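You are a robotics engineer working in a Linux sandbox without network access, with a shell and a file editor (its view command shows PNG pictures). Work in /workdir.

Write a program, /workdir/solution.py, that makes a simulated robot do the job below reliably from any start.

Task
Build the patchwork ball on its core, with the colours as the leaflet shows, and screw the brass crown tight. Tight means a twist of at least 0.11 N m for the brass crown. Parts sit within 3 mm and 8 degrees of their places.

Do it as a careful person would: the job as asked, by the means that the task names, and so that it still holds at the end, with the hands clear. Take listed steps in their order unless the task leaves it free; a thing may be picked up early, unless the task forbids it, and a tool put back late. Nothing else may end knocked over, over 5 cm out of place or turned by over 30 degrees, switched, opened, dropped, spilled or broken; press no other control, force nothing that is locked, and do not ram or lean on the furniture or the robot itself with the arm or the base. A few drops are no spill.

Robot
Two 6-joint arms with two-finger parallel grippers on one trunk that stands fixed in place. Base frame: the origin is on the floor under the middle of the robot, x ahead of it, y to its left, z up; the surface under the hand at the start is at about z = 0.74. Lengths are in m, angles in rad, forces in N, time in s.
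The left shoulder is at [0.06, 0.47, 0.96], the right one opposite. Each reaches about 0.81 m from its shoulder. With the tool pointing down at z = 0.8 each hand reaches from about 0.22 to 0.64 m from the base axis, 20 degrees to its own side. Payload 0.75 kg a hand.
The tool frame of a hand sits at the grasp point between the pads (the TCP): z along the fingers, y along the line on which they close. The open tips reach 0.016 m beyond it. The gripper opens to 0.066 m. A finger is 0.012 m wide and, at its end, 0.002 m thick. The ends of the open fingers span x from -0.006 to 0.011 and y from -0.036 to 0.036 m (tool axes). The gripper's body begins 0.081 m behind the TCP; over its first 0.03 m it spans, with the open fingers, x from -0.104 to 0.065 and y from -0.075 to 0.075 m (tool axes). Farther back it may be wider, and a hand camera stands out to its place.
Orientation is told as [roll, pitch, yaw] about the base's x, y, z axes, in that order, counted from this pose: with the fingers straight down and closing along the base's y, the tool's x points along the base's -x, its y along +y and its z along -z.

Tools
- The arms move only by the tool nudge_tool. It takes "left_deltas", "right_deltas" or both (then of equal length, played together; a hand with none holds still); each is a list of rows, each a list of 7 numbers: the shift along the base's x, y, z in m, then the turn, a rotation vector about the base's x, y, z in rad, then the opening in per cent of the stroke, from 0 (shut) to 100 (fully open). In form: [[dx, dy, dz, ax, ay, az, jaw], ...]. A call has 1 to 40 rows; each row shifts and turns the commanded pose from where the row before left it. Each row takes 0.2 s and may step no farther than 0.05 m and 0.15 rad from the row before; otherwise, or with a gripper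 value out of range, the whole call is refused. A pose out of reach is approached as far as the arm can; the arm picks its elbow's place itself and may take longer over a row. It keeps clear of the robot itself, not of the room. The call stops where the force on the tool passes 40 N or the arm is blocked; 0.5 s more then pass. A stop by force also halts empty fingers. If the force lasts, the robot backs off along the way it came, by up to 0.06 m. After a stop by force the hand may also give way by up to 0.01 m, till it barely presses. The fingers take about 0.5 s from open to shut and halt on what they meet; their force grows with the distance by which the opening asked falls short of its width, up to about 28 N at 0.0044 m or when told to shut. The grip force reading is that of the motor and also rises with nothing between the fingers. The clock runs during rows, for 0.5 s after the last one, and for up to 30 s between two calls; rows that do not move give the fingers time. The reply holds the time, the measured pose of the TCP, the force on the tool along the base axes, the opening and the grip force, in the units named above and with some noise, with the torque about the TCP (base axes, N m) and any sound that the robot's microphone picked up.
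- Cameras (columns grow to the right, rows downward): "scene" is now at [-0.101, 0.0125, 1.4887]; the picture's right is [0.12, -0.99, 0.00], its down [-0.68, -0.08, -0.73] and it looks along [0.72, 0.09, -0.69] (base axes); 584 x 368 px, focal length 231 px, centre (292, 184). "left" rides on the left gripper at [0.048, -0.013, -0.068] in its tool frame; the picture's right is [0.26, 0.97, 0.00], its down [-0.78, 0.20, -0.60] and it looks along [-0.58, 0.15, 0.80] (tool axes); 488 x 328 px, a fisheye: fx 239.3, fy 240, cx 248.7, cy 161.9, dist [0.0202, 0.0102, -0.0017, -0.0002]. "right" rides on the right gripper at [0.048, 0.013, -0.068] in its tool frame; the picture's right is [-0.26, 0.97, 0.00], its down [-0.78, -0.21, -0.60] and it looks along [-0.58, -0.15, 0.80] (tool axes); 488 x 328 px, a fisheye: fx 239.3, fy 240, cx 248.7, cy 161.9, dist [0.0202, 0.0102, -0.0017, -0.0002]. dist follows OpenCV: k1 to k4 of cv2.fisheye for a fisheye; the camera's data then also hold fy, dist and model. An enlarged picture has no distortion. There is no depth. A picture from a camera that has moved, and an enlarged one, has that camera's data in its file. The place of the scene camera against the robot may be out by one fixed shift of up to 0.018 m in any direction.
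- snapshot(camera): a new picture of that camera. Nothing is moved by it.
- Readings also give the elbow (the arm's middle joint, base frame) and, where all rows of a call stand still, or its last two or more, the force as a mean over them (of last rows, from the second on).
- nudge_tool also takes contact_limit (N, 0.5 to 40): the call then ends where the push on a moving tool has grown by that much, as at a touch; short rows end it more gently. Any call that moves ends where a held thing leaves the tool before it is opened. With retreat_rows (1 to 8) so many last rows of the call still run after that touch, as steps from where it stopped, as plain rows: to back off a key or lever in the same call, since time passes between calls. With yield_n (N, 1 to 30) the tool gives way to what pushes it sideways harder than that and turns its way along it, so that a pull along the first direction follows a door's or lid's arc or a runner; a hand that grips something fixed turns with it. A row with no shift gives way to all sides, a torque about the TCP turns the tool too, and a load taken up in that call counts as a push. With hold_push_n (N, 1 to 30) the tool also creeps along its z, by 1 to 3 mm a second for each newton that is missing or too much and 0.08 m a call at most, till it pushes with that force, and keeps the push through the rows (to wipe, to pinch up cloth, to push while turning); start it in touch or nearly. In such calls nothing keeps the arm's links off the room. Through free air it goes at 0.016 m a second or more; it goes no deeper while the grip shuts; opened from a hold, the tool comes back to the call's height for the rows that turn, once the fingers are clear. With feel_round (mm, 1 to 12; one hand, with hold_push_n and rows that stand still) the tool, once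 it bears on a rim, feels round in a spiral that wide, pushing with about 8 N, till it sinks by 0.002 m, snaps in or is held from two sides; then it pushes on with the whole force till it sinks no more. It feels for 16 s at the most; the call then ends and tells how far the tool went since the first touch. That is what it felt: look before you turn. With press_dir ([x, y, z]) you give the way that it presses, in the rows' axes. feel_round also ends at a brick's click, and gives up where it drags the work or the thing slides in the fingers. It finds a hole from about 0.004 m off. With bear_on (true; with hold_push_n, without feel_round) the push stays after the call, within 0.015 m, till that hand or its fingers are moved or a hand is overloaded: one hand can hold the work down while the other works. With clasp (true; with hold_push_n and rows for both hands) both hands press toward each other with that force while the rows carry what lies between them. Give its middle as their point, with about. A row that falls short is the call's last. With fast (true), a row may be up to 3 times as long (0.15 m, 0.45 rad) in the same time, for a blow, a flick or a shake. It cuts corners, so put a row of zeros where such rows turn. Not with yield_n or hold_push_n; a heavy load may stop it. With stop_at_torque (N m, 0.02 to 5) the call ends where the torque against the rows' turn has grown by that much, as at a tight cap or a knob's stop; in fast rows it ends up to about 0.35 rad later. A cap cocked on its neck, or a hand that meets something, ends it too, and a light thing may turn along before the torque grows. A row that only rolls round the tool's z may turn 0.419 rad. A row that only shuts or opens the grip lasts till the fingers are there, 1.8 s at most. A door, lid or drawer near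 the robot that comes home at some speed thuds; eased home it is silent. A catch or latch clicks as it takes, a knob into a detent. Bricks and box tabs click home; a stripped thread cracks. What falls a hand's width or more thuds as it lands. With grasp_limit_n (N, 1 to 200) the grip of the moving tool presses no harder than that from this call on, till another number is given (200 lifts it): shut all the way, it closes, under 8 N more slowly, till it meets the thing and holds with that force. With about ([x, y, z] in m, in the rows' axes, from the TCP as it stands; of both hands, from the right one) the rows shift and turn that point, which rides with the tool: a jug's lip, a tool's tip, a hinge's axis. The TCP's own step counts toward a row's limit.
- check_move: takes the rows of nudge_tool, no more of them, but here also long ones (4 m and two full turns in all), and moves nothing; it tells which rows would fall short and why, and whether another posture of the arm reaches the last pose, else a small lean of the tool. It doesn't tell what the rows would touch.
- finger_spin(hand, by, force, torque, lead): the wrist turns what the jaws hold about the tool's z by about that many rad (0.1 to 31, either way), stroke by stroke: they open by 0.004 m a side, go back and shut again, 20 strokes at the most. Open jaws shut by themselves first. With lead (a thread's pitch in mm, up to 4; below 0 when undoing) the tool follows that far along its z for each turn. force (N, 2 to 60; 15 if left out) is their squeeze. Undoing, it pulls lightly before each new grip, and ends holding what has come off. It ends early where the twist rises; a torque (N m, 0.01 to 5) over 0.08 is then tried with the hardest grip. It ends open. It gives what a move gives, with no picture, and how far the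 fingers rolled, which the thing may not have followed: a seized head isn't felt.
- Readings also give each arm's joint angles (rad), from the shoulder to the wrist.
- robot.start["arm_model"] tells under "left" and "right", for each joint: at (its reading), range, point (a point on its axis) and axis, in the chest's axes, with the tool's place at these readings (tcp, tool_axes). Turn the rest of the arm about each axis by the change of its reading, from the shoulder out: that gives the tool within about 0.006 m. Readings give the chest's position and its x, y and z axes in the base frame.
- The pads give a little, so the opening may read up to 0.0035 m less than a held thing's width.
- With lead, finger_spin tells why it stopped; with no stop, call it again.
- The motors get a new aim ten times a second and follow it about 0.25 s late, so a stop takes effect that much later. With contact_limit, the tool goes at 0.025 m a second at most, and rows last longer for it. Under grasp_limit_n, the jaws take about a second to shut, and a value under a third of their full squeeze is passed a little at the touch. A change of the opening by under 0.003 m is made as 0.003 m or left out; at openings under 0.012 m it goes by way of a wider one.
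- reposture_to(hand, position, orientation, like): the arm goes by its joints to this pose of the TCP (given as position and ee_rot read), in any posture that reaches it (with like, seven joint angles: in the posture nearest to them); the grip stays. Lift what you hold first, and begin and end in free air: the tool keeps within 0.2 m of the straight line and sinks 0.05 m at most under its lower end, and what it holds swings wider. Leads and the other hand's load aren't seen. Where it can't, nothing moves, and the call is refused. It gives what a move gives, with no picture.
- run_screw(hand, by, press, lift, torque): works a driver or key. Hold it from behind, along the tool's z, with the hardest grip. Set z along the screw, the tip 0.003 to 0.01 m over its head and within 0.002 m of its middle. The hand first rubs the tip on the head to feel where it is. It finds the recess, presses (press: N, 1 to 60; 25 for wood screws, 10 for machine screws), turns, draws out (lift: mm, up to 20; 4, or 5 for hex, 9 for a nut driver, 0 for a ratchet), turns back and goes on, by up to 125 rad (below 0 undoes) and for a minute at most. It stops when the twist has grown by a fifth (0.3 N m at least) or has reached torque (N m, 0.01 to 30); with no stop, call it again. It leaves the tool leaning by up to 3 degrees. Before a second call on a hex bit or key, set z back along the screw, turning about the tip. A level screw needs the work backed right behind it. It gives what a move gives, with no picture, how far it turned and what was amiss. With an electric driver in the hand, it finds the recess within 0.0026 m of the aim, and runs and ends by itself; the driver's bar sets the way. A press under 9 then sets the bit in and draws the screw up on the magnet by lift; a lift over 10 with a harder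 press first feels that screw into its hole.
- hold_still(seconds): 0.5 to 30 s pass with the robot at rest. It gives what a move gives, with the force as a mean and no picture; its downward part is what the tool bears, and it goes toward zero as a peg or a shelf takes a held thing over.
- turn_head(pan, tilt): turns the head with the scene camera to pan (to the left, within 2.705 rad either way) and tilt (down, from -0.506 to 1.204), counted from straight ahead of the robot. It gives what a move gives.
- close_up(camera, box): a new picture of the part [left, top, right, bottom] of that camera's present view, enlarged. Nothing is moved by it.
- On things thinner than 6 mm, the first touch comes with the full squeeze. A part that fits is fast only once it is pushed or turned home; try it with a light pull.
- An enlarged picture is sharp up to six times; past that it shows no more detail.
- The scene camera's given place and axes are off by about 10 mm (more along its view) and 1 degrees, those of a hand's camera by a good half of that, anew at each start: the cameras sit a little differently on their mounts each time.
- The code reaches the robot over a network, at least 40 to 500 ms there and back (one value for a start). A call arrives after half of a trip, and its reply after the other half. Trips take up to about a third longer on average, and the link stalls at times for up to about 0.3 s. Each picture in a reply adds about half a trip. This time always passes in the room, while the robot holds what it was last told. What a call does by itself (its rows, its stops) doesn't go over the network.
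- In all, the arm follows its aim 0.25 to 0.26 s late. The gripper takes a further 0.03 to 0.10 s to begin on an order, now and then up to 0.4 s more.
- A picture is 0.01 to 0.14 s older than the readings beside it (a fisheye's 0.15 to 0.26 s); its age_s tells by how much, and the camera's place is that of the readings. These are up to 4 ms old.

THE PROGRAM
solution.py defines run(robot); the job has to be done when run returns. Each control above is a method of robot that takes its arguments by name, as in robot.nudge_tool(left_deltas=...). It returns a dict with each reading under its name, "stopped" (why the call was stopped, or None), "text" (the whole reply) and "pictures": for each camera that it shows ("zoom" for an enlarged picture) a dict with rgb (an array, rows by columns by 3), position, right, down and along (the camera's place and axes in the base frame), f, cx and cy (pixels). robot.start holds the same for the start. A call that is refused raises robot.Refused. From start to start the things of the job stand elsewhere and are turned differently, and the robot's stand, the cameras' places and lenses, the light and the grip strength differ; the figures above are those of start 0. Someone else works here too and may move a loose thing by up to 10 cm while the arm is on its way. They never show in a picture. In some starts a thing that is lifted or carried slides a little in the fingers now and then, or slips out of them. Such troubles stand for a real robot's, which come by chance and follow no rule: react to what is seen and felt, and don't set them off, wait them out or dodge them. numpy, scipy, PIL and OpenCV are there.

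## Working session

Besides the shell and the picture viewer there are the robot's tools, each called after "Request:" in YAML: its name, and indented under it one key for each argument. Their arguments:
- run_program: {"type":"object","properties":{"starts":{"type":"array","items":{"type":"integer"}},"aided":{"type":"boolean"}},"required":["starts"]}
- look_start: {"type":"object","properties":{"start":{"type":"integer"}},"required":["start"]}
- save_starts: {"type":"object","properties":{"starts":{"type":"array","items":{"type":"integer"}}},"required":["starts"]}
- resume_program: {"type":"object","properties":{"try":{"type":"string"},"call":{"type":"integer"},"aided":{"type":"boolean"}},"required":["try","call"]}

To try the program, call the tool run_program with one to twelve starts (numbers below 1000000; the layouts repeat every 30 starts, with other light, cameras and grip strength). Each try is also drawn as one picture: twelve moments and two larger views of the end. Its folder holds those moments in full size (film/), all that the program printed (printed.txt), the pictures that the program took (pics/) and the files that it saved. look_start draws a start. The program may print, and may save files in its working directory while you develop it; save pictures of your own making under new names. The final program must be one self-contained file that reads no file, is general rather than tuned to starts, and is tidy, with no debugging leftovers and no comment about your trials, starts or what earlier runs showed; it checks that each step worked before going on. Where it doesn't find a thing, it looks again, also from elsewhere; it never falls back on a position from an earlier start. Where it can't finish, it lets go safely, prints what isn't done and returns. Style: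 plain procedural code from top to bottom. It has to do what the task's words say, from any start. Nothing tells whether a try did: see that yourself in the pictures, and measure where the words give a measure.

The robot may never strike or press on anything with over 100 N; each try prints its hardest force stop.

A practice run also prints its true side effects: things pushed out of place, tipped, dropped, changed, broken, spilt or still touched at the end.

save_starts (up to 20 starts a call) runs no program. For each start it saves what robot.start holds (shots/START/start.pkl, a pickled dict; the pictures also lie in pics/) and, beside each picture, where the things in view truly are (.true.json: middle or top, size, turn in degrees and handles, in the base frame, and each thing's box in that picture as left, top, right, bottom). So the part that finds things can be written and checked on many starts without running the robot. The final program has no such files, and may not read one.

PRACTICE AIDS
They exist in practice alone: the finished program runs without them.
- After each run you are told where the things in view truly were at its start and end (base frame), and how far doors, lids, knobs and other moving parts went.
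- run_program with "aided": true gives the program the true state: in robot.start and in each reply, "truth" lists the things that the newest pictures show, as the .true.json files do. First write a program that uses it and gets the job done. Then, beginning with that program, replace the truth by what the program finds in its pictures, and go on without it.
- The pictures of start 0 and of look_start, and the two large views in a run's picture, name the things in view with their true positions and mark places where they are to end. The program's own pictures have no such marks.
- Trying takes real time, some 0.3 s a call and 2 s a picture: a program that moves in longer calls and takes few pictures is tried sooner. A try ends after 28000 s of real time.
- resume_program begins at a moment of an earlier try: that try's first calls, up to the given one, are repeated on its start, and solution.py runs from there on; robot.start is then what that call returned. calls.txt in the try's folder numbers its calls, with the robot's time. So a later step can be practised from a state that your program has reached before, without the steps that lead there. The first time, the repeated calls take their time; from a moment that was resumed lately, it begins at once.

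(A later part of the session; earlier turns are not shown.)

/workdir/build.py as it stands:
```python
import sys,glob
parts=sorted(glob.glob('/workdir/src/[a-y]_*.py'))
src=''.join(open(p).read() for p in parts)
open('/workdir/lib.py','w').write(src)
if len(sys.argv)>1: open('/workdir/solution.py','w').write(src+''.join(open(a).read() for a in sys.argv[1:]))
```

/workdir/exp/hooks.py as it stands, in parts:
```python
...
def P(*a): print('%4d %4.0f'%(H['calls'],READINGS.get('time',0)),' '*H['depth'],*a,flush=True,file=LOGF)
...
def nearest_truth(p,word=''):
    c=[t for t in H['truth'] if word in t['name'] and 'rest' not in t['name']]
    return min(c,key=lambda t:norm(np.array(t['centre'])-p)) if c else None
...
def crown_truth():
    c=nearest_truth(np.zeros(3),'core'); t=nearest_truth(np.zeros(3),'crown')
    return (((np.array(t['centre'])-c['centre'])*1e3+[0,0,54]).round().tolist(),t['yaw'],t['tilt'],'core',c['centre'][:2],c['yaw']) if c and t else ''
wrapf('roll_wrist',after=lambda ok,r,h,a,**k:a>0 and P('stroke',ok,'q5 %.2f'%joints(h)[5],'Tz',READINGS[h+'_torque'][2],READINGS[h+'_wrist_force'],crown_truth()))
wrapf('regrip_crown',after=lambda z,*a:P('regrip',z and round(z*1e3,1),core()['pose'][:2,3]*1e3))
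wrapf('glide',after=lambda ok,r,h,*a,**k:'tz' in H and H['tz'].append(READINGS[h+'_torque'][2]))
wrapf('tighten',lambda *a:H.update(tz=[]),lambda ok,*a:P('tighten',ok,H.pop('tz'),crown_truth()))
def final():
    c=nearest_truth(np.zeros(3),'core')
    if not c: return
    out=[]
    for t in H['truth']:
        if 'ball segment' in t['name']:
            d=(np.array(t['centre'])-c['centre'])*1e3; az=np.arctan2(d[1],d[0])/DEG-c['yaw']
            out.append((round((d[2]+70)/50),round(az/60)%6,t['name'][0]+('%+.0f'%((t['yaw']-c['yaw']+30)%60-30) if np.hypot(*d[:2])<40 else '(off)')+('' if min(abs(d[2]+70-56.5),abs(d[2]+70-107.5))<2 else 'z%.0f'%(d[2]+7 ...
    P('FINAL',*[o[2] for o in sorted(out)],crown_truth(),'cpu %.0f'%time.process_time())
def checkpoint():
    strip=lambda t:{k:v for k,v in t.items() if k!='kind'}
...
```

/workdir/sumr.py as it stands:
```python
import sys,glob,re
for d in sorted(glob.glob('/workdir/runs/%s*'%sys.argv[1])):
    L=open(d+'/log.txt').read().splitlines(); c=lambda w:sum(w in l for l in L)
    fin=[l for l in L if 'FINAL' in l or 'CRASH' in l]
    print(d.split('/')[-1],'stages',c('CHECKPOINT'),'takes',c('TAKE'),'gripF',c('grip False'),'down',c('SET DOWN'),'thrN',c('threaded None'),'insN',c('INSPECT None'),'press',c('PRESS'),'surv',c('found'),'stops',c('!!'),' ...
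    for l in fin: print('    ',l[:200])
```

Request:
run_program:
  starts: [1,2,3,8,11,12]
  aided: true

```text
start 1: the program ran to its end; ended at 1596 s after 665 calls; force stops 0; side effects: none; picture: runs/039_start1/film.png
truly, at the start (base frame, m): ball core stand middle [0.724, 0.316, 0.81], turned 128.0 degrees; red ball segment middle [0.435, 0.249, 0.773], turned -154.0 degrees; blue ball segment middle [0.551, 0.217, 0.773], turned -154.0 degrees; cream ball segment middle [0.4, 0.321, 0.773], turned -154.0 degrees; red ball segment middle [0.481, 0.36, 0.773], turned -154.0 degrees; blue ball segment middle [0.516, 0.289, 0.773], turned -154.0 degrees; cream ball segment middle [0.471, 0.177, 0.773], turned -154.0 degrees; blue ball segment middle [0.558, -0.366, 0.761], turned -59.0 degrees; cream ball segment middle [0.703, -0.324, 0.761], turned -155.0 degrees; red ball segment middle [0.336, -0.275, 0.761], turned -69.0 degrees; blue ball segment middle [0.551, -0.083, 0.761], turned 131.0 degrees; cream ball segment middle [0.439, -0.268, 0.761], turned 27.0 degrees; red ball segment middle [0.382, -0.114, 0.761], turned 78.0 degrees; gold braid ring middle [0.57, -0.215, 0.768], turned -91.0 degrees; brass crown middle [0.386, 0.001, 0.756], turned 131.0 degrees; segment peg board middle [0.488, 0.275, 0.757], turned -64.0 degrees
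truly, at the end (base frame, m): ball core stand middle [0.264, -0.002, 0.81], turned 93.0 degrees; red ball segment middle [0.235, 0.015, 0.797], turned 146.0 degrees; blue ball segment middle [0.234, -0.018, 0.797], turned -155.0 degrees; cream ball segment middle [0.264, -0.035, 0.797], turned -92.0 degrees; red ball segment middle [0.293, -0.018, 0.797], turned -33.0 degrees; blue ball segment middle [0.292, 0.016, 0.797], turned 29.0 degrees; cream ball segment middle [0.263, 0.032, 0.797], turned 88.0 degrees; blue ball segment middle [0.293, -0.017, 0.849], turned -30.0 degrees; cream ball segment middle [0.292, 0.015, 0.849], turned 29.0 degrees; red ball segment middle [0.265, -0.034, 0.849], turned -89.0 degrees; blue ball segment middle [0.235, 0.015, 0.849], turned 147.0 degrees; cream ball segment middle [0.235, -0.018, 0.849], turned -154.0 degrees; red ball segment middle [0.263, 0.032, 0.849], turned 88.0 degrees; gold braid ring middle [0.264, -0.002, 0.823], turned 141.0 degrees; brass crown middle [0.264, -0.002, 0.886], turned 47.0 degrees
The ball is built and its crown is tight.

start 2: the program ran to its end; ended at 1898 s after 776 calls; force stops 0; side effects: none; picture: runs/039_start2/film.png
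truly, at the start (base frame, m): ball core stand middle [0.632, -0.146, 0.81], turned -3.0 degrees; red ball segment middle [0.406, 0.186, 0.773], turned 174.0 degrees; blue ball segment middle [0.487, 0.097, 0.773], turned 174.0 degrees; cream ball segment middle [0.414, 0.266, 0.773], turned 174.0 degrees; red ball segment middle [0.504, 0.256, 0.773], turned 174.0 degrees; blue ball segment middle [0.495, 0.177, 0.773], turned 174.0 degrees; cream ball segment middle [0.397, 0.107, 0.773], turned 174.0 degrees; blue ball segment middle [0.505, -0.545, 0.761], turned -173.0 degrees; cream ball segment middle [0.508, -0.155, 0.761], turned 59.0 degrees; red ball segment middle [0.507, 0.007, 0.761], turned 7.0 degrees; blue ball segment middle [0.455, -0.409, 0.761], turned 47.0 degrees; cream ball segment middle [0.6, -0.375, 0.761], turned -152.0 degrees; red ball segment middle [0.362, -0.203, 0.761], turned 95.0 degrees; gold braid ring middle [0.714, -0.292, 0.768], turned -84.0 degrees; brass crown middle [0.671, 0.134, 0.756], turned 50.0 degrees; segment peg board middle [0.464, 0.18, 0.757], turned -96.0 degrees
truly, at the end (base frame, m): ball core stand middle [0.277, -0.002, 0.81], turned -46.0 degrees; red ball segment middle [0.309, 0.004, 0.797], turned 9.0 degrees; blue ball segment middle [0.288, 0.029, 0.797], turned 68.0 degrees; cream ball segment middle [0.299, -0.027, 0.797], turned -50.0 degrees; red ball segment middle [0.245, -0.01, 0.797], turned -168.0 degrees; blue ball segment middle [0.267, -0.034, 0.797], turned -109.0 degrees; cream ball segment middle [0.255, 0.023, 0.797], turned 129.0 degrees; blue ball segment middle [0.245, -0.009, 0.849], turned -167.0 degrees; cream ball segment middle [0.267, -0.033, 0.849], turned -108.0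 degrees; red ball segment middle [0.299, -0.026, 0.849], turned -47.0 degrees; blue ball segment middle [0.31, 0.005, 0.849], turned 12.0 degrees; cream ball segment middle [0.288, 0.029, 0.849], turned 70.0 degrees; red ball segment middle [0.254, 0.022, 0.849], turned 133.0 degrees; gold braid ring middle [0.276, -0.002, 0.823], turned -73.0 degrees; brass crown middle [0.277, -0.002, 0.886], turned -6.0 degrees
The ball is built and its crown is tight.

start 3: the program ran to its end; ended at 952 s after 383 calls; force stops 0; side effects: none; picture: runs/039_start3/film.png
truly, at the start (base frame, m): ball core stand middle [0.564, -0.073, 0.81], turned -90.0 degrees; red ball segment middle [0.422, 0.231, 0.773], turned -163.0 degrees; blue ball segment middle [0.531, 0.18, 0.773], turned -163.0 degrees; cream ball segment middle [0.399, 0.308, 0.773], turned -163.0 degrees; red ball segment middle [0.485, 0.334, 0.773], turned -163.0 degrees; blue ball segment middle [0.508, 0.257, 0.773], turned -163.0 degrees; cream ball segment middle [0.445, 0.154, 0.773], turned -163.0 degrees; blue ball segment middle [0.442, 0.043, 0.761], turned -178.0 degrees; cream ball segment middle [0.533, -0.502, 0.761], turned -68.0 degrees; red ball segment middle [0.566, 0.043, 0.761], turned 23.0 degrees; blue ball segment middle [0.674, -0.055, 0.761], turned 5.0 degrees; cream ball segment middle [0.329, -0.055, 0.761], turned 46.0 degrees; red ball segment middle [0.534, -0.19, 0.761], turned 48.0 degrees; gold braid ring middle [0.756, -0.245, 0.768], turned -101.0 degrees; brass crown middle [0.66, 0.068, 0.756], turned -21.0 degrees; segment peg board middle [0.478, 0.248, 0.757], turned -73.0 degrees
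truly, at the end (base frame, m): ball core stand middle [0.312, -0.001, 0.81], turned -89.0 degrees; red ball segment middle [0.284, -0.018, 0.797], turned -148.0 degrees; blue ball segment middle [0.312, 0.032, 0.797], turned 90.0 degrees; cream ball segment middle [0.342, -0.017, 0.797], turned -29.0 degrees; red ball segment middle [0.341, 0.016, 0.797], turned 31.0 degrees; blue ball segment middle [0.313, -0.034, 0.797], turned -89.0 degrees; cream ball segment middle [0.284, 0.015, 0.797], turned 151.0 degrees; blue ball segment middle [0.34, 0.016, 0.849], turned 32.0 degrees; cream ball segment middle [0.533, -0.502, 0.761], turned -68.0 degrees; red ball segment middle [0.566, 0.043, 0.761], turned 23.0 degrees; blue ball segment middle [0.702, -0.05, 0.761], turned 73.0 degrees; cream ball segment middle [0.41, -0.266, 0.761], turned -179.0 degrees; red ball segment middle [0.534, -0.19, 0.761], turned 48.0 degrees; gold braid ring middle [0.312, -0.001, 0.823], turned 23.0 degrees; brass crown middle [0.32, 0.178, 0.756], turned -91.0 degrees
Stopped: the blue part can't be found. Not yet fitted: crown, red, red, cream, blue, cream.

start 8: the program ran to its end; ended at 1076 s after 447 calls; force stops 0; side effects: none; picture: runs/039_start8/film.png
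truly, at the start (base frame, m): ball core stand middle [0.532, 0.125, 0.81], turned 63.0 degrees; red ball segment middle [0.377, 0.338, 0.773], turned -146.0 degrees; blue ball segment middle [0.496, 0.321, 0.773], turned -146.0 degrees; cream ball segment middle [0.332, 0.404, 0.773], turned -146.0 degrees; red ball segment middle [0.407, 0.454, 0.773], turned -146.0 degrees; blue ball segment middle [0.451, 0.388, 0.773], turned -146.0 degrees; cream ball segment middle [0.421, 0.271, 0.773], turned -146.0 degrees; blue ball segment middle [0.373, -0.29, 0.761], turned -27.0 degrees; cream ball segment middle [0.45, -0.047, 0.761], turned 90.0 degrees; red ball segment middle [0.328, -0.044, 0.761], turned 113.0 degrees; blue ball segment middle [0.66, 0.046, 0.761], turned -2.0 degrees; cream ball segment middle [0.71, -0.131, 0.761], turned 55.0 degrees; red ball segment middle [0.368, 0.08, 0.761], turned -106.0 degrees; gold braid ring middle [0.591, -0.076, 0.768], turned -86.0 degrees; brass crown middle [0.686, 0.136, 0.756], turned -114.0 degrees; ring rest middle [0.591, -0.076, 0.752], turned -86.0 degrees
truly, at the end (base frame, m): ball core stand middle [0.27, -0.009, 0.81], turned 62.0 degrees; red ball segment middle [0.303, -0.007, 0.797], turned 2.0 degrees; blue ball segment middle [0.255, -0.038, 0.797], turned -117.0 degrees; cream ball segment middle [0.252, 0.019, 0.797], turned 123.0 degrees; red ball segment middle [0.237, -0.011, 0.797], turned -177.0 degrees; blue ball segment middle [0.285, 0.021, 0.797], turned 62.0 degrees; cream ball segment middle [0.288, -0.037, 0.797], turned -58.0 degrees; blue ball segment middle [0.303, -0.008, 0.849], turned 2.0 degrees; cream ball segment middle [0.254, -0.038, 0.849], turned -118.0 degrees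; red ball segment middle [0.34, -0.182, 0.761], turned -180.0 degrees; blue ball segment middle [0.237, -0.01, 0.849], turned -177.0 degrees; cream ball segment middle [0.724, -0.116, 0.761], turned 2.0 degrees; red ball segment middle [0.368, 0.08, 0.761], turned -106.0 degrees; gold braid ring middle [0.27, -0.009, 0.823], turned -46.0 degrees; brass crown middle [0.686, 0.136, 0.756], turned -114.0 degrees; segment peg board middle [0.416, 0.375, 0.757], turned -56.0 degrees
Stopped: the cream part can't be found. Not yet fitted: crown, red, red, cream.

start 11: the program ran to its end; ended at 1315 s after 593 calls; force stops 0; side effects: none; picture: runs/039_start11/film.png
truly, at the start (base frame, m): ball core stand middle [0.653, -0.155, 0.81], turned 105.0 degrees; red ball segment middle [0.375, 0.172, 0.773], turned 166.0 degrees; blue ball segment middle [0.443, 0.073, 0.773], turned 166.0 degrees; cream ball segment middle [0.394, 0.25, 0.773], turned 166.0 degrees; red ball segment middle [0.481, 0.228, 0.773], turned 166.0 degrees; blue ball segment middle [0.462, 0.151, 0.773], turned 166.0 degrees; cream ball segment middle [0.356, 0.094, 0.773], turned 166.0 degrees; blue ball segment middle [0.43, -0.545, 0.761], turned 145.0 degrees; cream ball segment middle [0.612, -0.504, 0.761], turned 126.0 degrees; red ball segment middle [0.471, -0.221, 0.761], turned -28.0 degrees; blue ball segment middle [0.371, -0.311, 0.761], turned 47.0 degrees; cream ball segment middle [0.339, -0.078, 0.761], turned 153.0 degrees; red ball segment middle [0.28, -0.324, 0.761], turned 25.0 degrees; gold braid ring middle [0.667, -0.321, 0.768], turned -91.0 degrees; brass crown middle [0.608, 0.041, 0.756], turned 21.0 degrees; segment peg board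 middle [0.432, 0.158, 0.757], turned -104.0 degrees
truly, at the end (base frame, m): ball core stand middle [0.281, -0.008, 0.81], turned 86.0 degrees; red ball segment middle [0.311, 0.006, 0.797], turned 25.0 degrees; blue ball segment middle [0.278, -0.041, 0.797], turned -95.0 degrees; cream ball segment middle [0.253, 0.011, 0.797], turned 147.0 degrees; red ball segment middle [0.251, -0.022, 0.797], turned -154.0 degrees; blue ball segment middle [0.284, 0.026, 0.797], turned 86.0 degrees; cream ball segment middle [0.308, -0.026, 0.797], turned -36.0 degrees; blue ball segment middle [0.311, 0.006, 0.849], turned 25.0 degrees; cream ball segment middle [0.278, -0.04, 0.849], turned -96.0 degrees; red ball segment middle [0.254, 0.011, 0.849], turned 146.0 degrees; blue ball segment middle [0.251, -0.022, 0.849], turned -155.0 degrees; cream ball segment middle [0.284, 0.025, 0.849], turned 85.0 degrees; red ball segment middle [0.308, -0.026, 0.849], turned -35.0 degrees; gold braid ring middle [0.281, -0.008, 0.823], turned 131.0 degrees; brass crown middle [0.281, -0.008, 0.886], turned 30.0 degrees
The ball is built and its crown is tight.

start 12: the program ran to its end; ended at 1407 s after 652 calls; force stops 0; side effects: none; picture: runs/039_start12/film.png
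truly, at the start (base frame, m): ball core stand middle [0.603, -0.051, 0.81], turned 14.0 degrees; red ball segment middle [0.417, 0.211, 0.773], turned 160.0 degrees; blue ball segment middle [0.475, 0.105, 0.773], turned 160.0 degrees; cream ball segment middle [0.444, 0.286, 0.773], turned 160.0 degrees; red ball segment middle [0.529, 0.256, 0.773], turned 160.0 degrees; blue ball segment middle [0.502, 0.18, 0.773], turned 160.0 degrees; cream ball segment middle [0.39, 0.136, 0.773], turned 160.0 degrees; blue ball segment middle [0.477, -0.266, 0.761], turned -58.0 degrees; cream ball segment middle [0.417, -0.407, 0.761], turned -74.0 degrees; red ball segment middle [0.448, -0.159, 0.761], turned 80.0 degrees; blue ball segment middle [0.404, -0.021, 0.761], turned -122.0 degrees; cream ball segment middle [0.763, -0.38, 0.761], turned 31.0 degrees; red ball segment middle [0.353, -0.26, 0.761], turned -160.0 degrees; gold braid ring middle [0.646, -0.325, 0.768], turned -91.0 degrees; brass crown middle [0.618, -0.221, 0.756], turned 89.0 degrees; segment peg board middle [0.473, 0.191, 0.757], turned -110.0 degrees
truly, at the end (base frame, m): ball core stand middle [0.323, -0.017, 0.81], turned 5.0 degrees; red ball segment middle [0.309, -0.047, 0.797], turned -114.0 degrees; blue ball segment middle [0.342, -0.044, 0.797], turned -56.0 degrees; cream ball segment middle [0.29, -0.019, 0.797], turned -177.0 degrees; red ball segment middle [0.338, 0.012, 0.797], turned 62.0 degrees; blue ball segment middle [0.305, 0.011, 0.797], turned 123.0 degrees; cream ball segment middle [0.356, -0.015, 0.797], turned 3.0 degrees; blue ball segment middle [0.338, 0.013, 0.849], turned 63.0 degrees; cream ball segment middle [0.305, 0.011, 0.849], turned 123.0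 degrees; red ball segment middle [0.356, -0.015, 0.849], turned 4.0 degrees; blue ball segment middle [0.309, -0.047, 0.849], turned -116.0 degrees; cream ball segment middle [0.342, -0.045, 0.849], turned -57.0 degrees; red ball segment middle [0.291, -0.019, 0.849], turned -176.0 degrees; gold braid ring middle [0.323, -0.017, 0.823], turned 178.0 degrees; brass crown middle [0.323, -0.017, 0.886], turned 104.0 degrees
The ball is built and its crown is tight.
```

```bash
cd /workdir; python3 sumr.py 039; echo; tac runs/039_start3/log.txt | sed '/===== /q' | tac | cut -c1-150 | head -70
```

```text
039_start1 stages 14 takes 22 gripF 0 down 2 thrN 0 insN 0 press 1 surv 1 stops 1 moved 9 The ball is built and its crown is tight.
      665 1596  FINAL c-5 r-7 b-8 c-5 r-6 b-4 r-5 b-6 c-7 r-2 b-3 c-4 ([0.0, 0.0, 130.0], 47.0, 0, 'core', [0.264, -0.002], 93.0) cpu 82
039_start11 stages 14 takes 22 gripF 2 down 3 thrN 0 insN 0 press 0 surv 1 stops 1 moved 3 The ball is built and its crown is tight.
      593 1315  FINAL b+0 c+1 r+0 b-1 c-2 r-1 c-1 r+0 b-1 c-2 r-1 b-1 ([0.0, 0.0, 130.0], 30.0, 0, 'core', [0.281, -0.008], 86.0) cpu 78
039_start12 stages 14 takes 21 gripF 1 down 4 thrN 0 insN 0 press 0 surv 1 stops 1 moved 2 The ball is built and its crown is tight.
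      652 1407  FINAL c-2 r-3 b-2 c-2 r+1 b-1 r-1 b-2 c-2 r-1 b-1 c-2 ([0.0, 0.0, 130.0], 104.0, 0, 'core', [0.323, -0.017], 5.0) cpu 86
039_start2 stages 14 takes 23 gripF 2 down 4 thrN 1 insN 0 press 3 surv 2 stops 1 moved 3 The ball is built and its crown is tight.
      776 1898  FINAL c-4 r-5 b-6 c-5 r-2 b-3 r-1 b-2 c-4 r-1 b-1 c-2 ([0.0, 0.0, 130.0], -6.0, 0, 'core', [0.277, -0.002], -46.0) cpu 97
039_start3 stages 9 takes 15 gripF 2 down 3 thrN 0 insN 0 press 0 surv 13 stops 1 moved 2 Stopped: the blue part can't be found. Not yet fitted: crown, red, red, cream, blue, cream.
      383  947  FINAL c(off)z21 c(off)z21 b(off)z21 r(off)z21 r(off)z21 b+0 c+0 r+0 b-1 c+0 r+1 b+1 ([8.0, 179.0, -0.0], -91.0, 0, 'core', [0.312, -0.001], -89.0) cpu 80
039_start8 stages 11 takes 19 gripF 2 down 4 thrN 0 insN 0 press 0 surv 12 stops 0 moved 2 Stopped: the cream part can't be found. Not yet fitted: crown, red, red, cream.
      447 1072  FINAL r(off)z21 r(off)z21 c(off)z21 b+0 c+1 r+1 b+1 c+0 r+0 b+1 c+0 b+0 ([416.0, 145.0, -0.0], -114.0, 0, 'core', [0.27, -0.009], 62.0) cpu 99

 304  790  ===== fit_part blue
 304  790  MAKE WAY
 304  790   TAKE blue right at [673.7 -61.8 757.2] lean 50 cost 0.5 q [ 0.6  1.2  0.8  0.1  0.3 -0.1]
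 307  802    #76 look_at n3 0.68 [-1.9 -2.6  0.6] [-0.8  0.7  0.3]
 310  808    settle [-2.6  3.  -1.5] 1 [-1.2  0.2 -0.2] 0.2
 313  813   grip False w 36.7/43.3
 313  813  MAKE WAY
 313  813   TAKE blue right at [671.8 -64.4 757.8] lean 49 cost 0.4 q [ 0.6  1.2  0.8  0.1  0.3 -0.1]
 315  815    #77 look_at n3 0.28 [ 35.1 -14.6   1.3] [  0.    0.2 -14.2]
 315  815    any way ['0.61', '0.30', '0.24', '0.34', '0.36']
 315  815   grip False w 36.7/44.7
 315  815  MAKE WAY
 315  815   TAKE crown left at [659.6  61.  753.6] lean 49 cost 0.0 q [-0.6  1.2  0.9 -0.1  0.3  0.1]
 318  827    #78 look_at n3 0.61 [ 1.   1.1 -0.2] [ 1.3 -0.2  0.6]
 321  833    settle [-1.6 -2.3 -0.5] 1 [-0.9  0.  -0.9] 0.2
 323  836   grip True w 26.7/27.0
 325  838   #79 look_in_hand n1 0.46 [-0.3 -1.4 -0.1] [1.8 2.2 2.4]
 325  838   #80 look_in_hand n44 0.48 [ 0.1 -1.4 -1.1] [-16.9   3.4  -0.2]
 325  838   SET DOWN
 327  848    settle [-0.3  0.3 -0.5] 0 [-0.3  0.3 -0.5] 0.5
 330  852    #81 look_at n3 0.57 [ 1.5  0.1 -1. ] [-0.3 -0.1 -0.7]
 330  852  MAKE WAY
 338  860  found [('blue', [703, -57])]
 338  860  MAKE WAY
 340  873   #82 look_at n3 0.63 [-1.1 -2.5  0.5] [ 0.2 -0.3  2.8]
 340  873  MAKE WAY
 348  880  found [('blue', [704, -58])]
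 348  880  MAKE WAY
 350  893   #83 look_at n3 0.64 [-2.5 -1.4  1.6] [-1.1  0.3 -2. ]
 350  893  MAKE WAY
 358  901  found [('blue', 'MISSING')]
 360  911  found [('blue', 'MISSING')]
 362  916  found [('blue', 'MISSING')]
 364  920  found [('blue', 'MISSING')]
 366  923  found [('blue', 'MISSING')]
 369  930  found [('blue', 'MISSING')]
 371  934  found [('blue', 'MISSING')]
 373  939  found [('blue', 'MISSING')]
 375  943  found [('blue', 'MISSING')]
 383  947  found [('blue', 'MISSING')]
 383  947  WITHDRAW None
 383  947  FINAL c(off)z21 c(off)z21 b(off)z21 r(off)z21 r(off)z21 b+0 c+0 r+0 b-1 c+0 r+1 b+1 ([8.0, 179.0, -0.0], -91.0, 0, 'core', [0.312, -0.001],
 383  947  END
```

```bash
cd /workdir && tac runs/039_start8/log.txt | sed '/===== /q' | tac | cut -c1-150 | head -50
```

```text
 394  966  ===== fit_part cream
 394  966  MAKE WAY
 394  966   TAKE cream right at [ 708.2 -128.9  756.1] lean 50 cost 1.5 q [ 0.5  1.2  0.9 -0.3  0.3  0.3]
 396  974    #97 look_at n3 0.65 [-2.6 -2.8  4.3] [0.3 0.6 0.2]
 399  980    settle [ 0.4 -2.4 -1.7] 1 [-0.4 -0.2 -0.3] 0.5
 402  985   grip False w 33.8/40.7
 402  985  TAKE cream right at [ 705.6 -131.7  760.4] lean 49 cost 0.5 q [ 0.5  1.1  0.9 -0.2  0.3  0.3]
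 404  986   #98 look_at n3 0.24 [ 6.6 25.1 -0.4] [ 0.3 -0.3  6.8]
 404  986   any way ['0.33', '0.26', '0.25', '0.24', '0.34']
 404  986  grip False w 33.8/43.3
 412  994  found [('cream', [720, -114])]
 412  994  MAKE WAY
 414 1007   #99 look_at n3 0.62 [-0.2 -1.8  1.9] [ 0.4 -0.4 -0.3]
 414 1007  MAKE WAY
 422 1015  found [('cream', 'MISSING')]
 424 1026  found [('cream', 'MISSING')]
 426 1032  found [('cream', 'MISSING')]
 428 1038  found [('cream', 'MISSING')]
 430 1044  found [('cream', 'MISSING')]
 433 1052  found [('cream', 'MISSING')]
 435 1058  found [('cream', 'MISSING')]
 437 1064  found [('cream', 'MISSING')]
 439 1068  found [('cream', 'MISSING')]
 447 1072  found [('cream', 'MISSING')]
 447 1072  WITHDRAW None
 447 1072  FINAL r(off)z21 r(off)z21 c(off)z21 b+0 c+1 r+1 b+1 c+0 r+0 b+1 c+0 b+0 ([416.0, 145.0, -0.0], -114.0, 0, 'core', [0.27, -0.009], 62.0) cpu
 447 1072  END
```

```bash
cd /workdir && grep -E "INSPECT|STRAIGHT|PRESS|tighten|stroke|calib|=====" runs/039_start1/log.txt | grep -v "=====" | sed 's/  */ /g' | cut -c1-170
```

```text
 32 82 calib True [ 1.4 -0.1 0. -3.7 1.6 1.4] [ 1. -0.9 1.3 -1.7 -0.8 -1.3] [719.5 317.1 8.3] [0.724, 0.316, 0.81]
 142 326 calib True [ 1.5 0.5 -1. -3.7 2. 1.5] [ 1. -0.7 1. -1.8 -0.9 -1.3] [287.4 0.3 5.4] [0.289, 0.004, 0.81]
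 171 393 #38 INSPECT [ 0.2 -0.8 0.3 -0.6 -0.4 -8.1] | TRUE red b r 34 az -3 z 57 yaw -8 tilt 180
 171 393 STRAIGHTEN -8.1
 173 396 #39 INSPECT [ 0.6 -0.9 0.3 -0.6 -0.4 -8.1] | TRUE red b r 34 az -3 z 57 yaw -8 tilt 180
 181 408 #40 INSPECT [ 0.2 -0.9 0.1 -0.3 0.3 0.8] | TRUE red b r 34 az 0 z 57 yaw 1 tilt 180
 209 477 #46 INSPECT [-0.1 -0. 0.9 -0.5 0.4 -0.1] | TRUE red b r 33 az 0 z 57 yaw 0 tilt 180
 232 534 #52 INSPECT [-0.4 0.6 1.6 -0.8 0.4 0.2] | TRUE blue r 33 az 2 z 57 yaw 0 tilt 179
 257 593 #58 INSPECT [ 0.7 0.3 0.1 -1. -0.7 0.5] | TRUE blue r 33 az -0 z 57 yaw 0 tilt 179
 299 691 #67 INSPECT [ 0.3 0.2 2.2 -1.5 0.3 0.6] | TRUE cream r 34 az 2 z 57 yaw 1 tilt 180
 336 776 #76 INSPECT [-0.2 1.1 5.4 -2.9 0.3 0.4] | TRUE cream r 33 az 0 z 57 yaw 0 tilt 180
 360 832 #82 INSPECT [0.6 1.2 2.3 1. 0.1 0. ] | TRUE gold r 1 az -20 z 83 yaw -2 tilt 0
 383 883 #88 INSPECT [ -0.3 -0.5 3.8 -0.4 0.5 -13.1] | TRUE blue r 33 az -5 z 109 yaw -13 tilt 0
 383 883 STRAIGHTEN -13.1
 386 894 #89 INSPECT [ -0.1 -1.1 0.8 0.5 0.2 -12.9] | TRUE blue r 33 az -5 z 109 yaw -13 tilt 0
 401 917 #90 INSPECT [ 0.2 0.1 0.2 0.6 -0. -0.9] | TRUE blue r 33 az 2 z 109 yaw 0 tilt 0
 426 974 #96 INSPECT [ 0.7 -0.3 -0.9 -2.2 0.6 -0.3] | TRUE blue r 34 az 0 z 109 yaw 3 tilt 0
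 448 1022 #102 INSPECT [-0.5 -0.4 3.9 -1.6 1.7 0. ] | TRUE cream r 32 az -1 z 109 yaw 0 tilt 0
 487 1111 #111 INSPECT [ 0.3 1.3 6. -1.4 0.7 0.9] | TRUE cream r 33 az 2 z 109 yaw 1 tilt 0
 510 1164 #117 INSPECT [-0.9 -1.2 5.5 0.4 -1.1 1.1] | TRUE red b r 33 az 0 z 109 yaw 0 tilt 0
 531 1207 #123 INSPECT [ 0.3 -0.8 22.9 -1.4 3.8 -3. ] | TRUE red b r 34 az 3 z 130 yaw -1 tilt 7
 531 1207 PRESS
 542 1245 #124 INSPECT [-0.6 0.7 5.8 -0.2 0.7 -2.3] | TRUE red b r 32 az -1 z 109 yaw -1 tilt 0
 568 1312 stroke True q5 2.60 Tz -0.16 [-1.0, -0.7, 9.1] ([0.0, 0.0, 136.0], 123.0, 0, 'core', [0.286, 0.002], 126.0)
 578 1343 stroke True q5 2.59 Tz 0.16 [5.7, 9.4, 1.4] ([1.0, 2.0, 135.0], -173.0, 1, 'core', [0.282, 0.0], 120.0)
 589 1374 stroke True q5 2.60 Tz 0.1 [5.3, 9.3, 0.3] ([1.0, 2.0, 134.0], -111.0, 1, 'core', [0.277, -0.001], 112.0)
 598 1402 stroke True q5 2.59 Tz 0.07 [2.7, 7.7, 0.8] ([0.0, 0.0, 134.0], -47.0, 1, 'core', [0.271, 0.001], 100.0)
 607 1436 stroke True q5 2.60 Tz 0.13 [-1.6, -1.6, -0.8] ([-1.0, -1.0, 132.0], 17.0, 1, 'core', [0.267, 0.002], 99.0)
 617 1470 stroke True q5 2.60 Tz 0.1 [-1.9, -3.8, -1.5] ([0.0, 0.0, 132.0], 80.0, 0, 'core', [0.266, 0.001], 98.0)
 624 1493 stroke True q5 2.60 Tz 0.17 [1.5, 2.1, 4.1] ([0.0, 0.0, 131.0], 143.0, 0, 'core', [0.266, 0.001], 98.0)
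 636 1532 stroke True q5 2.60 Tz 0.16 [6.6, 11.5, 0.0] ([0.0, 0.0, 130.0], -155.0, 0, 'core', [0.264, -0.001], 97.0)
 646 1561 stroke False q5 0.05 Tz -0.32 [1.0, 1.8, 0.3] ([0.0, 0.0, 130.0], 54.0, 0, 'core', [0.264, -0.002], 93.0)
 662 1587 tighten True [0.07, 0.07, 0.09, 0.11, 0.32, 0.38] ([0.0, 0.0, 130.0], 47.0, 0, 'core', [0.264, -0.002], 93.0)
```

```bash
cd /workdir && grep CHECKPOINT runs/039_start1/log.txt | tail -1; grep -A200 "CHECKPOINT 14" runs/039_start1/log.txt | sed 's/  */ /g' | cut -c1-130 | grep -vE "stroke" | head -50; grep -E "stroke|tighten" runs/039_start2/log.txt runs/039_start12/log.txt runs/039_start11/log.txt | sed 's/  */ /g' | cut -d: -f2 | cut -c1-130
```

```text
 542 1245  CHECKPOINT 14
 542 1245 CHECKPOINT 14
 542 1245 TAKE crown right at [ 447.7 -376.9 755.5] lean 1 cost 0.0 q [ 0.2 0.5 1.9 -0. 0.7 -1.3]
 544 1252 #125 look_at n3 0.54 [ 2. -0.5 -1.3] [0.1 0.3 0.2]
 544 1252 any way ['0.53']
 546 1256 settle [ 1.5 -0.2 -1. ] 0 [ 1.5 -0.2 -1. ] 0.4
 548 1259 grip True w 26.6/27.0
 550 1262 #126 look_in_hand n1 0.59 [ 0.3 1.5 -1.8] [-0. -0.9 -0.1]
 550 1262 THREAD
 552 1268 #127 check_core n1 0.54 [-0.3 -1.6 1.7] [-0. 0.1 -1.5]
 554 1270 #128 look_in_hand n1 0.59 [-0. 0. 0.] [-0. -0.2 -0.5]
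 561 1293 stirred 1.3,-1.0|12(-2) 0.5,-1.4|9(-2) 1.3,-0.5|9(-1) -0.2,-0.5|7(-2) 1.3,0.0|6(1) 1.1,-0.2|5(-1) -0.7,-0.3|2(2)
 562 1293 #129 look_in_hand n1 0.60 [-0.1 0. 0.1] [-0.4 -1.2 0.4]
 567 1310 stirred -0.6,-0.7|2(2) -0.5,-0.6|2(2) -0.5,-0.4|2(7) -0.5,-0.3|2(9) -0.5,-0.3|2(8) -0.4,-0.1|2(11)
 567 1310 threaded (0, 8)
 572 1324 #130 regrip_crown n3 0.51 [-1.3 -0.8 3.6] [-0.3 -0.7 29.9]
 576 1331 settle [-0.3 1.1 7.2] 3 [ 0.6 -0. -0.9] 0.3
 576 1331 regrip 6.6 [284.7 -1.6]
 578 1333 ~~ moved ball core stand [0.286, 0.002, 0.81] [0.282, 0.0, 0.811] 120.0 1 hand 0.09
 582 1354 #131 regrip_crown n3 0.51 [-4.6 -2.2 3.2] [-0. -0.6 4.2]
 587 1362 settle [-2.3 2.5 1.9] 4 [ 0.9 -0.5 -0.6] 0.2
 587 1362 regrip 6.2 [280.3 -3.9]
 589 1363 ~~ moved ball core stand [0.281, -0.001, 0.81] [0.277, -0.001, 0.811] 112.0 1 hand 0.09
 593 1385 #132 regrip_crown n3 0.55 [-5.1 -1.1 3.3] [-0.4 -0.2 6.9]
 596 1391 settle [-1.7 1.6 4.4] 2 [0.5 0.5 0.5] 0.3
 596 1391 regrip 6.3 [275.2 -5.1]
 598 1392 ~~ moved ball core stand [0.276, -0.001, 0.81] [0.271, 0.001, 0.81] 100.0 1 hand 0.09
 602 1413 #133 regrip_crown n3 0.52 [-6.7 2.4 2. ] [-0.3 -0.4 11.1]
 605 1419 settle [-2.6 3.5 0.7] 2 [-0.2 -0.9 -0.1] 0.1
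 605 1419 regrip 5.0 [268.6 -2.7]
 611 1447 #134 regrip_crown n3 0.53 [-3.5 1.9 0.9] [-0.2 -0.5 15.4]
 615 1454 settle [-0.1 0.8 1.9] 3 [-0.4 0.4 -0.4] 0.3
 615 1454 regrip 3.9 [265.2 -0.9]
 621 1481 #135 regrip_crown n3 0.52 [-0.3 -1.9 0.3] [-0.2 -0.2 18.1]
 622 1483 settle [ 0.3 0.5 -0.3] 0 [ 0.3 0.5 -0.3] 0.3
 622 1483 regrip 3.3 [265. -2.8]
 628 1504 #136 regrip_crown n3 0.52 [-0.3 0.1 -0.3] [-0.3 -0.3 20.6]
 634 1515 settle [1. 2.2 1. ] 5 [-0.5 -0.4 -0.7] 0.4
 634 1515 regrip 2.7 [264.8 -2.7]
 640 1543 #137 regrip_crown n3 0.53 [-2.2 -2.2 -1.6] [-0.2 -0.5 22.6]
 644 1551 settle [1.5 1.6 6.9] 3 [ 0.2 -0.7 0.3] 0.3
 644 1551 regrip 1.4 [262.7 -4.9]
 646 1553 !! nudge_tool [('stopped', 'stopped in row 19 (right hand): the torque grew by the amount asked; the commanded pose is n
 650 1569 #138 regrip_crown n3 0.56 [-0.4 -0.4 -2.3] [-0.2 -0.6 20. ]
 655 1578 settle [ 0.4 -0.9 7.2] 4 [-0.1 -0.3 -0.7] 0.4
 655 1578 regrip 0.7 [262.5 -5.4]
 662 1587 tighten True [0.07, 0.07, 0.09, 0.11, 0.32, 0.38] ([0.0, 0.0, 130.0], 47.0, 0, 'core', [0.264, -0.002], 93.0)
 664 1590 WITHDRAW None
 665 1596 FINAL c-5 r-7 b-8 c-5 r-6 b-4 r-5 b-6 c-7 r-2 b-3 c-4 ([0.0, 0.0, 130.0], 47.0, 0, 'core', [0.264, -0.002], 93.0) cpu 82
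 665 1596 END
 689 1634 stroke True q5 2.60 Tz 0.13 [-3.2, 4.2, 1.4] ([0.0, 0.0, 135.0], -98.0, 0, 'core', [0.277, -0.009], -7.0)
 701 1672 stroke True q5 2.59 Tz 0.13 [1.9, -2.5, 3.1] ([-1.0, 0.0, 135.0], -36.0, 0, 'core', [0.278, -0.01], -7.0)
 710 1700 stroke True q5 2.59 Tz 0.17 [-2.9, 7.3, -1.7] ([0.0, 0.0, 134.0], 27.0, 0, 'core', [0.276, -0.009], -9.0)
 719 1733 stroke True q5 2.60 Tz 0.12 [2.0, -2.5, -1.1] ([0.0, 0.0, 133.0], 90.0, 0, 'core', [0.276, -0.008], -10.0)
 728 1767 stroke True q5 2.59 Tz 0.18 [5.2, -11.6, 0.7] ([0.0, 0.0, 133.0], 153.0, 1, 'core', [0.275, -0.007], -13.0)
 737 1800 stroke True q5 2.60 Tz 0.13 [1.4, -3.2, -0.4] ([0.0, 0.0, 131.0], -144.0, 0, 'core', [0.275, -0.005], -16.0)
 746 1828 stroke True q5 2.59 Tz 0.15 [5.6, -10.8, 1.0] ([1.0, 0.0, 130.0], -81.0, 1, 'core', [0.275, -0.004], -18.0)
 757 1860 stroke False q5 2.49 Tz -0.49 [2.7, -2.9, 1.9] ([0.0, 0.0, 130.0], -2.0, 0, 'core', [0.277, -0.002], -46.0)
 773 1890 tighten True [0.11, 0.13, 0.13, 0.12, 0.39, 0.33, 0.46] ([0.0, 0.0, 130.0], -6.0, 0, 'core', [0.277, -0.002], -46.0)
 562 1166 stroke True q5 2.61 Tz 0.15 [-8.2, -12.3, -0.8] ([0.0, 0.0, 136.0], 94.0, 0, 'core', [0.321, -0.008], 12.0)
 571 1191 stroke True q5 2.59 Tz 0.17 [2.4, 2.9, -0.5] ([0.0, 0.0, 135.0], 157.0, 0, 'core', [0.321, -0.009], 12.0)
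 582 1224 stroke True q5 2.60 Tz 0.11 [-5.1, -8.3, 0.0] ([1.0, 0.0, 134.0], -140.0, 0, 'core', [0.321, -0.009], 12.0)
 591 1248 stroke True q5 2.59 Tz 0.16 [-3.1, -5.1, -1.5] ([1.0, 1.0, 133.0], -77.0, 1, 'core', [0.321, -0.012], 10.0)
 602 1277 stroke True q5 2.60 Tz 0.2 [8.2, 13.8, -0.8] ([0.0, 1.0, 133.0], -14.0, 1, 'core', [0.321, -0.014], 10.0)
 609 1299 stroke True q5 2.59 Tz 0.18 [0.1, -1.2, 3.0] ([0.0, 0.0, 132.0], 49.0, 0, 'core', [0.32, -0.014], 10.0)
 616 1328 stroke True q5 2.60 Tz 0.16 [2.6, 3.6, 1.6] ([0.0, 0.0, 131.0], 111.0, 0, 'core', [0.32, -0.015], 9.0)
 623 1356 stroke True q5 2.59 Tz 0.18 [3.3, 4.1, 6.3] ([0.0, 0.0, 130.0], 174.0, 0, 'core', [0.32, -0.015], 9.0)
 636 1383 stroke False q5 -1.56 Tz -0.36 [3.5, 6.3, 3.4] ([0.0, 0.0, 130.0], 115.0, 0, 'core', [0.32, -0.015], 9.0)
 649 1400 tighten True [0.17, 0.13, 0.14, 0.12, 0.25, 0.45, 0.45] ([0.0, 0.0, 130.0], 104.0, 0, 'core', [0.323, -0.017], 5.0)
 498 1062 stroke True q5 2.59 Tz 0.12 [5.2, -8.3, 2.1] ([0.0, 0.0, 136.0], -95.0, 0, 'core', [0.286, -0.011], 94.0)
 508 1094 stroke True q5 2.59 Tz 0.13 [6.1, -12.2, 0.1] ([0.0, -1.0, 135.0], -32.0, 0, 'core', [0.284, -0.009], 91.0)
 518 1126 stroke True q5 2.60 Tz 0.13 [-0.4, 3.7, -1.8] ([0.0, 0.0, 134.0], 31.0, 0, 'core', [0.283, -0.009], 90.0)
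 527 1152 stroke True q5 2.59 Tz 0.11 [4.0, -8.9, 0.4] ([0.0, -1.0, 133.0], 94.0, 0, 'core', [0.282, -0.008], 88.0)
 537 1182 stroke True q5 2.60 Tz 0.13 [-1.5, 5.0, -0.1] ([0.0, 0.0, 132.0], 156.0, 0, 'core', [0.282, -0.008], 88.0)
 549 1215 stroke True q5 2.59 Tz 0.12 [1.7, -3.7, 1.6] ([0.0, 0.0, 131.0], -140.0, 0, 'core', [0.282, -0.008], 88.0)
 560 1247 stroke True q5 2.60 Tz 0.09 [2.6, -7.0, 4.8] ([0.0, 0.0, 131.0], -78.0, 0, 'core', [0.282, -0.008], 88.0)
 572 1279 stroke False q5 1.91 Tz -0.31 [3.8, -6.4, 1.8] ([0.0, 0.0, 130.0], 31.0, 0, 'core', [0.281, -0.008], 86.0)
 590 1308 tighten True [0.1, 0.1, 0.13, 0.11, 0.21, 0.28, 0.34] ([0.0, 0.0, 130.0], 30.0, 0, 'core', [0.281, -0.008], 86.0)
```

```bash
cd /workdir && python3 - <<'EOF'
s=open('exp/hooks.py').read()
s=s.replace("""def final():
    c=nearest_truth(np.zeros(3),'core')
    if not c: return
""","""def yaws():
    c=nearest_truth(np.zeros(3),'core')
    if not c: return ''
""").replace("""    P('FINAL',*[o[2] for o in sorted(out)],crown_truth(),'cpu %.0f'%time.process_time())
""","""    return ' '.join(o[2] for o in sorted(out))
def final(): P('FINAL',yaws(),crown_truth(),'cpu %.0f'%time.process_time())
""").replace("READINGS[h+'_wrist_force'],crown_truth()))","READINGS[h+'_wrist_force'],crown_truth(),yaws()))").replace("H.pop('tz'),crown_truth()))","H.pop('tz'),crown_truth(),yaws()))")
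open('exp/hooks.py','w').write(s)
open('exp/x41.py','w').write("RESUME='/workdir/runs/039_start1/state14.pkl'\n")
EOF
python3 build.py exp/hooks.py exp/x41.py; sed -n 540,544p runs/039_start1/calls.txt | cut -c1-150
```

```text
540 1240.1 s nudge_tool
541 1244.7 s nudge_tool
542 1245.0 s close_up
543 1252.0 s nudge_tool
544 1252.3 s close_up
```

Request:
resume_program:
  try: "runs/039_start1"
  call: 542
  aided: true

```text
start 1: the program ran to its end; ended at 1586 s after 120 calls; force stops 0; side effects: none; picture: runs/040_start1/film.png
truly, at the start (base frame, m): ball core stand middle [0.724, 0.316, 0.81], turned 128.0 degrees; red ball segment middle [0.435, 0.249, 0.773], turned -154.0 degrees; blue ball segment middle [0.551, 0.217, 0.773], turned -154.0 degrees; cream ball segment middle [0.4, 0.321, 0.773], turned -154.0 degrees; red ball segment middle [0.481, 0.36, 0.773], turned -154.0 degrees; blue ball segment middle [0.516, 0.289, 0.773], turned -154.0 degrees; cream ball segment middle [0.471, 0.177, 0.773], turned -154.0 degrees; blue ball segment middle [0.558, -0.366, 0.761], turned -59.0 degrees; cream ball segment middle [0.703, -0.324, 0.761], turned -155.0 degrees; red ball segment middle [0.336, -0.275, 0.761], turned -69.0 degrees; blue ball segment middle [0.551, -0.083, 0.761], turned 131.0 degrees; cream ball segment middle [0.439, -0.268, 0.761], turned 27.0 degrees; red ball segment middle [0.382, -0.114, 0.761], turned 78.0 degrees; gold braid ring middle [0.57, -0.215, 0.768], turned -91.0 degrees; brass crown middle [0.386, 0.001, 0.756], turned 131.0 degrees; segment peg board middle [0.488, 0.275, 0.757], turned -64.0 degrees
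truly, at the end (base frame, m): ball core stand middle [0.284, -0.006, 0.81], turned 105.0 degrees; red ball segment middle [0.252, 0.005, 0.797], turned 158.0 degrees; blue ball segment middle [0.259, -0.028, 0.797], turned -143.0 degrees; cream ball segment middle [0.291, -0.039, 0.797], turned -82.0 degrees; red ball segment middle [0.315, -0.017, 0.797], turned -23.0 degrees; blue ball segment middle [0.308, 0.017, 0.797], turned 40.0 degrees; cream ball segment middle [0.277, 0.027, 0.797], turned 99.0 degrees; blue ball segment middle [0.315, -0.016, 0.849], turned -19.0 degrees; cream ball segment middle [0.308, 0.016, 0.849], turned 40.0 degrees; red ball segment middle [0.291, -0.038, 0.849], turned -79.0 degrees; blue ball segment middle [0.252, 0.005, 0.849], turned 157.0 degrees; cream ball segment middle [0.258, -0.028, 0.849], turned -144.0 degrees; red ball segment middle [0.277, 0.026, 0.849], turned 98.0 degrees; gold braid ring middle [0.284, -0.007, 0.823], turned 152.0 degrees; brass crown middle [0.284, -0.006, 0.886], turned 54.0 degrees
The ball is built and its crown is tight.
```

```bash
cd /workdir && d=$(ls -d runs/040*); echo $d; grep -E "stroke|tighten|FINAL|CRASH" $d/log.txt | sed 's/  */ /g' | cut -c1-200
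```

```text
runs/040_start1
 568 1311 stroke True q5 2.61 Tz -0.13 [-1.0, -0.4, 4.2] ([0.0, 0.0, 136.0], 122.0, 0, 'core', [0.288, 0.003], 124.0) c-6 r-8 b-9 c-7 r-8 b-5 r-7 b-9 c-11 r-2 b-4 c-5
 578 1344 stroke True q5 2.60 Tz 0.14 [3.9, 6.8, 0.5] ([0.0, 1.0, 135.0], -175.0, 1, 'core', [0.286, 0.002], 118.0) c-6 r-7 b-8 c-7 r-8 b-5 r-7 b-9 c-10 r-2 b-3 c-5
 587 1374 stroke True q5 2.59 Tz 0.14 [1.3, 1.4, -0.9] ([0.0, 0.0, 134.0], -112.0, 0, 'core', [0.284, -0.001], 115.0) c-6 r-7 b-8 c-7 r-8 b-5 r-7 b-8 c-10 r-2 b-3 c-5
 596 1405 stroke True q5 2.60 Tz 0.14 [-0.2, 1.9, 0.5] ([0.0, 0.0, 134.0], -51.0, 0, 'core', [0.283, -0.002], 117.0) c-6 r-7 b-8 c-7 r-8 b-5 r-7 b-8 c-10 r-2 b-3 c-5
 606 1434 stroke True q5 2.59 Tz 0.14 [5.5, 10.7, 0.0] ([0.0, 1.0, 133.0], 13.0, 1, 'core', [0.283, -0.004], 118.0) c-5 r-7 b-8 c-7 r-8 b-5 r-7 b-8 c-9z110 r-2 b-3 c-5
 618 1466 stroke True q5 2.59 Tz 0.13 [6.4, 13.5, 0.0] ([0.0, 0.0, 132.0], 75.0, 0, 'core', [0.284, -0.005], 109.0) c-6 r-7 b-8 c-7 r-8 b-5 r-7 b-8 c-9 r-4 b-4 c-5
 625 1496 stroke True q5 2.60 Tz 0.15 [-0.3, -1.4, 3.9] ([0.0, 0.0, 131.0], 137.0, 0, 'core', [0.285, -0.006], 107.0) c-5 r-7 b-8 c-7 r-7 b-5 r-6 b-8 c-9 r-3 b-4 c-5
 634 1528 stroke True q5 2.60 Tz 0.12 [1.7, 2.1, 0.0] ([0.0, 0.0, 130.0], -160.0, 0, 'core', [0.284, -0.006], 105.0) c-5 r-7 b-8 c-7 r-8 b-5 r-7 b-8 c-9 r-3 b-4 c-5
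 642 1551 stroke False q5 -0.24 Tz -0.28 [-0.5, 1.3, -0.2] ([0.0, 0.0, 130.0], 65.0, 0, 'core', [0.284, -0.006], 105.0) c-5 r-7 b-8 c-7 r-8 b-5 r-7 b-8 c-9 r-4 b-4 c-5
 659 1578 tighten True [0.12, 0.09, 0.12, 0.14, 0.27, 0.36, 0.38] ([0.0, 0.0, 130.0], 54.0, 0, 'core', [0.284, -0.006], 105.0) c-6 r-7 b-8 c-7 r-8 b-5 r-7 b-8 c-9 r-4 b-4 c-5
 662 1586 FINAL c-6 r-7 b-8 c-7 r-8 b-5 r-7 b-8 c-9 r-4 b-4 c-5 ([0.0, 0.0, 130.0], 54.0, 0, 'core', [0.284, -0.006], 105.0) cpu 5
```

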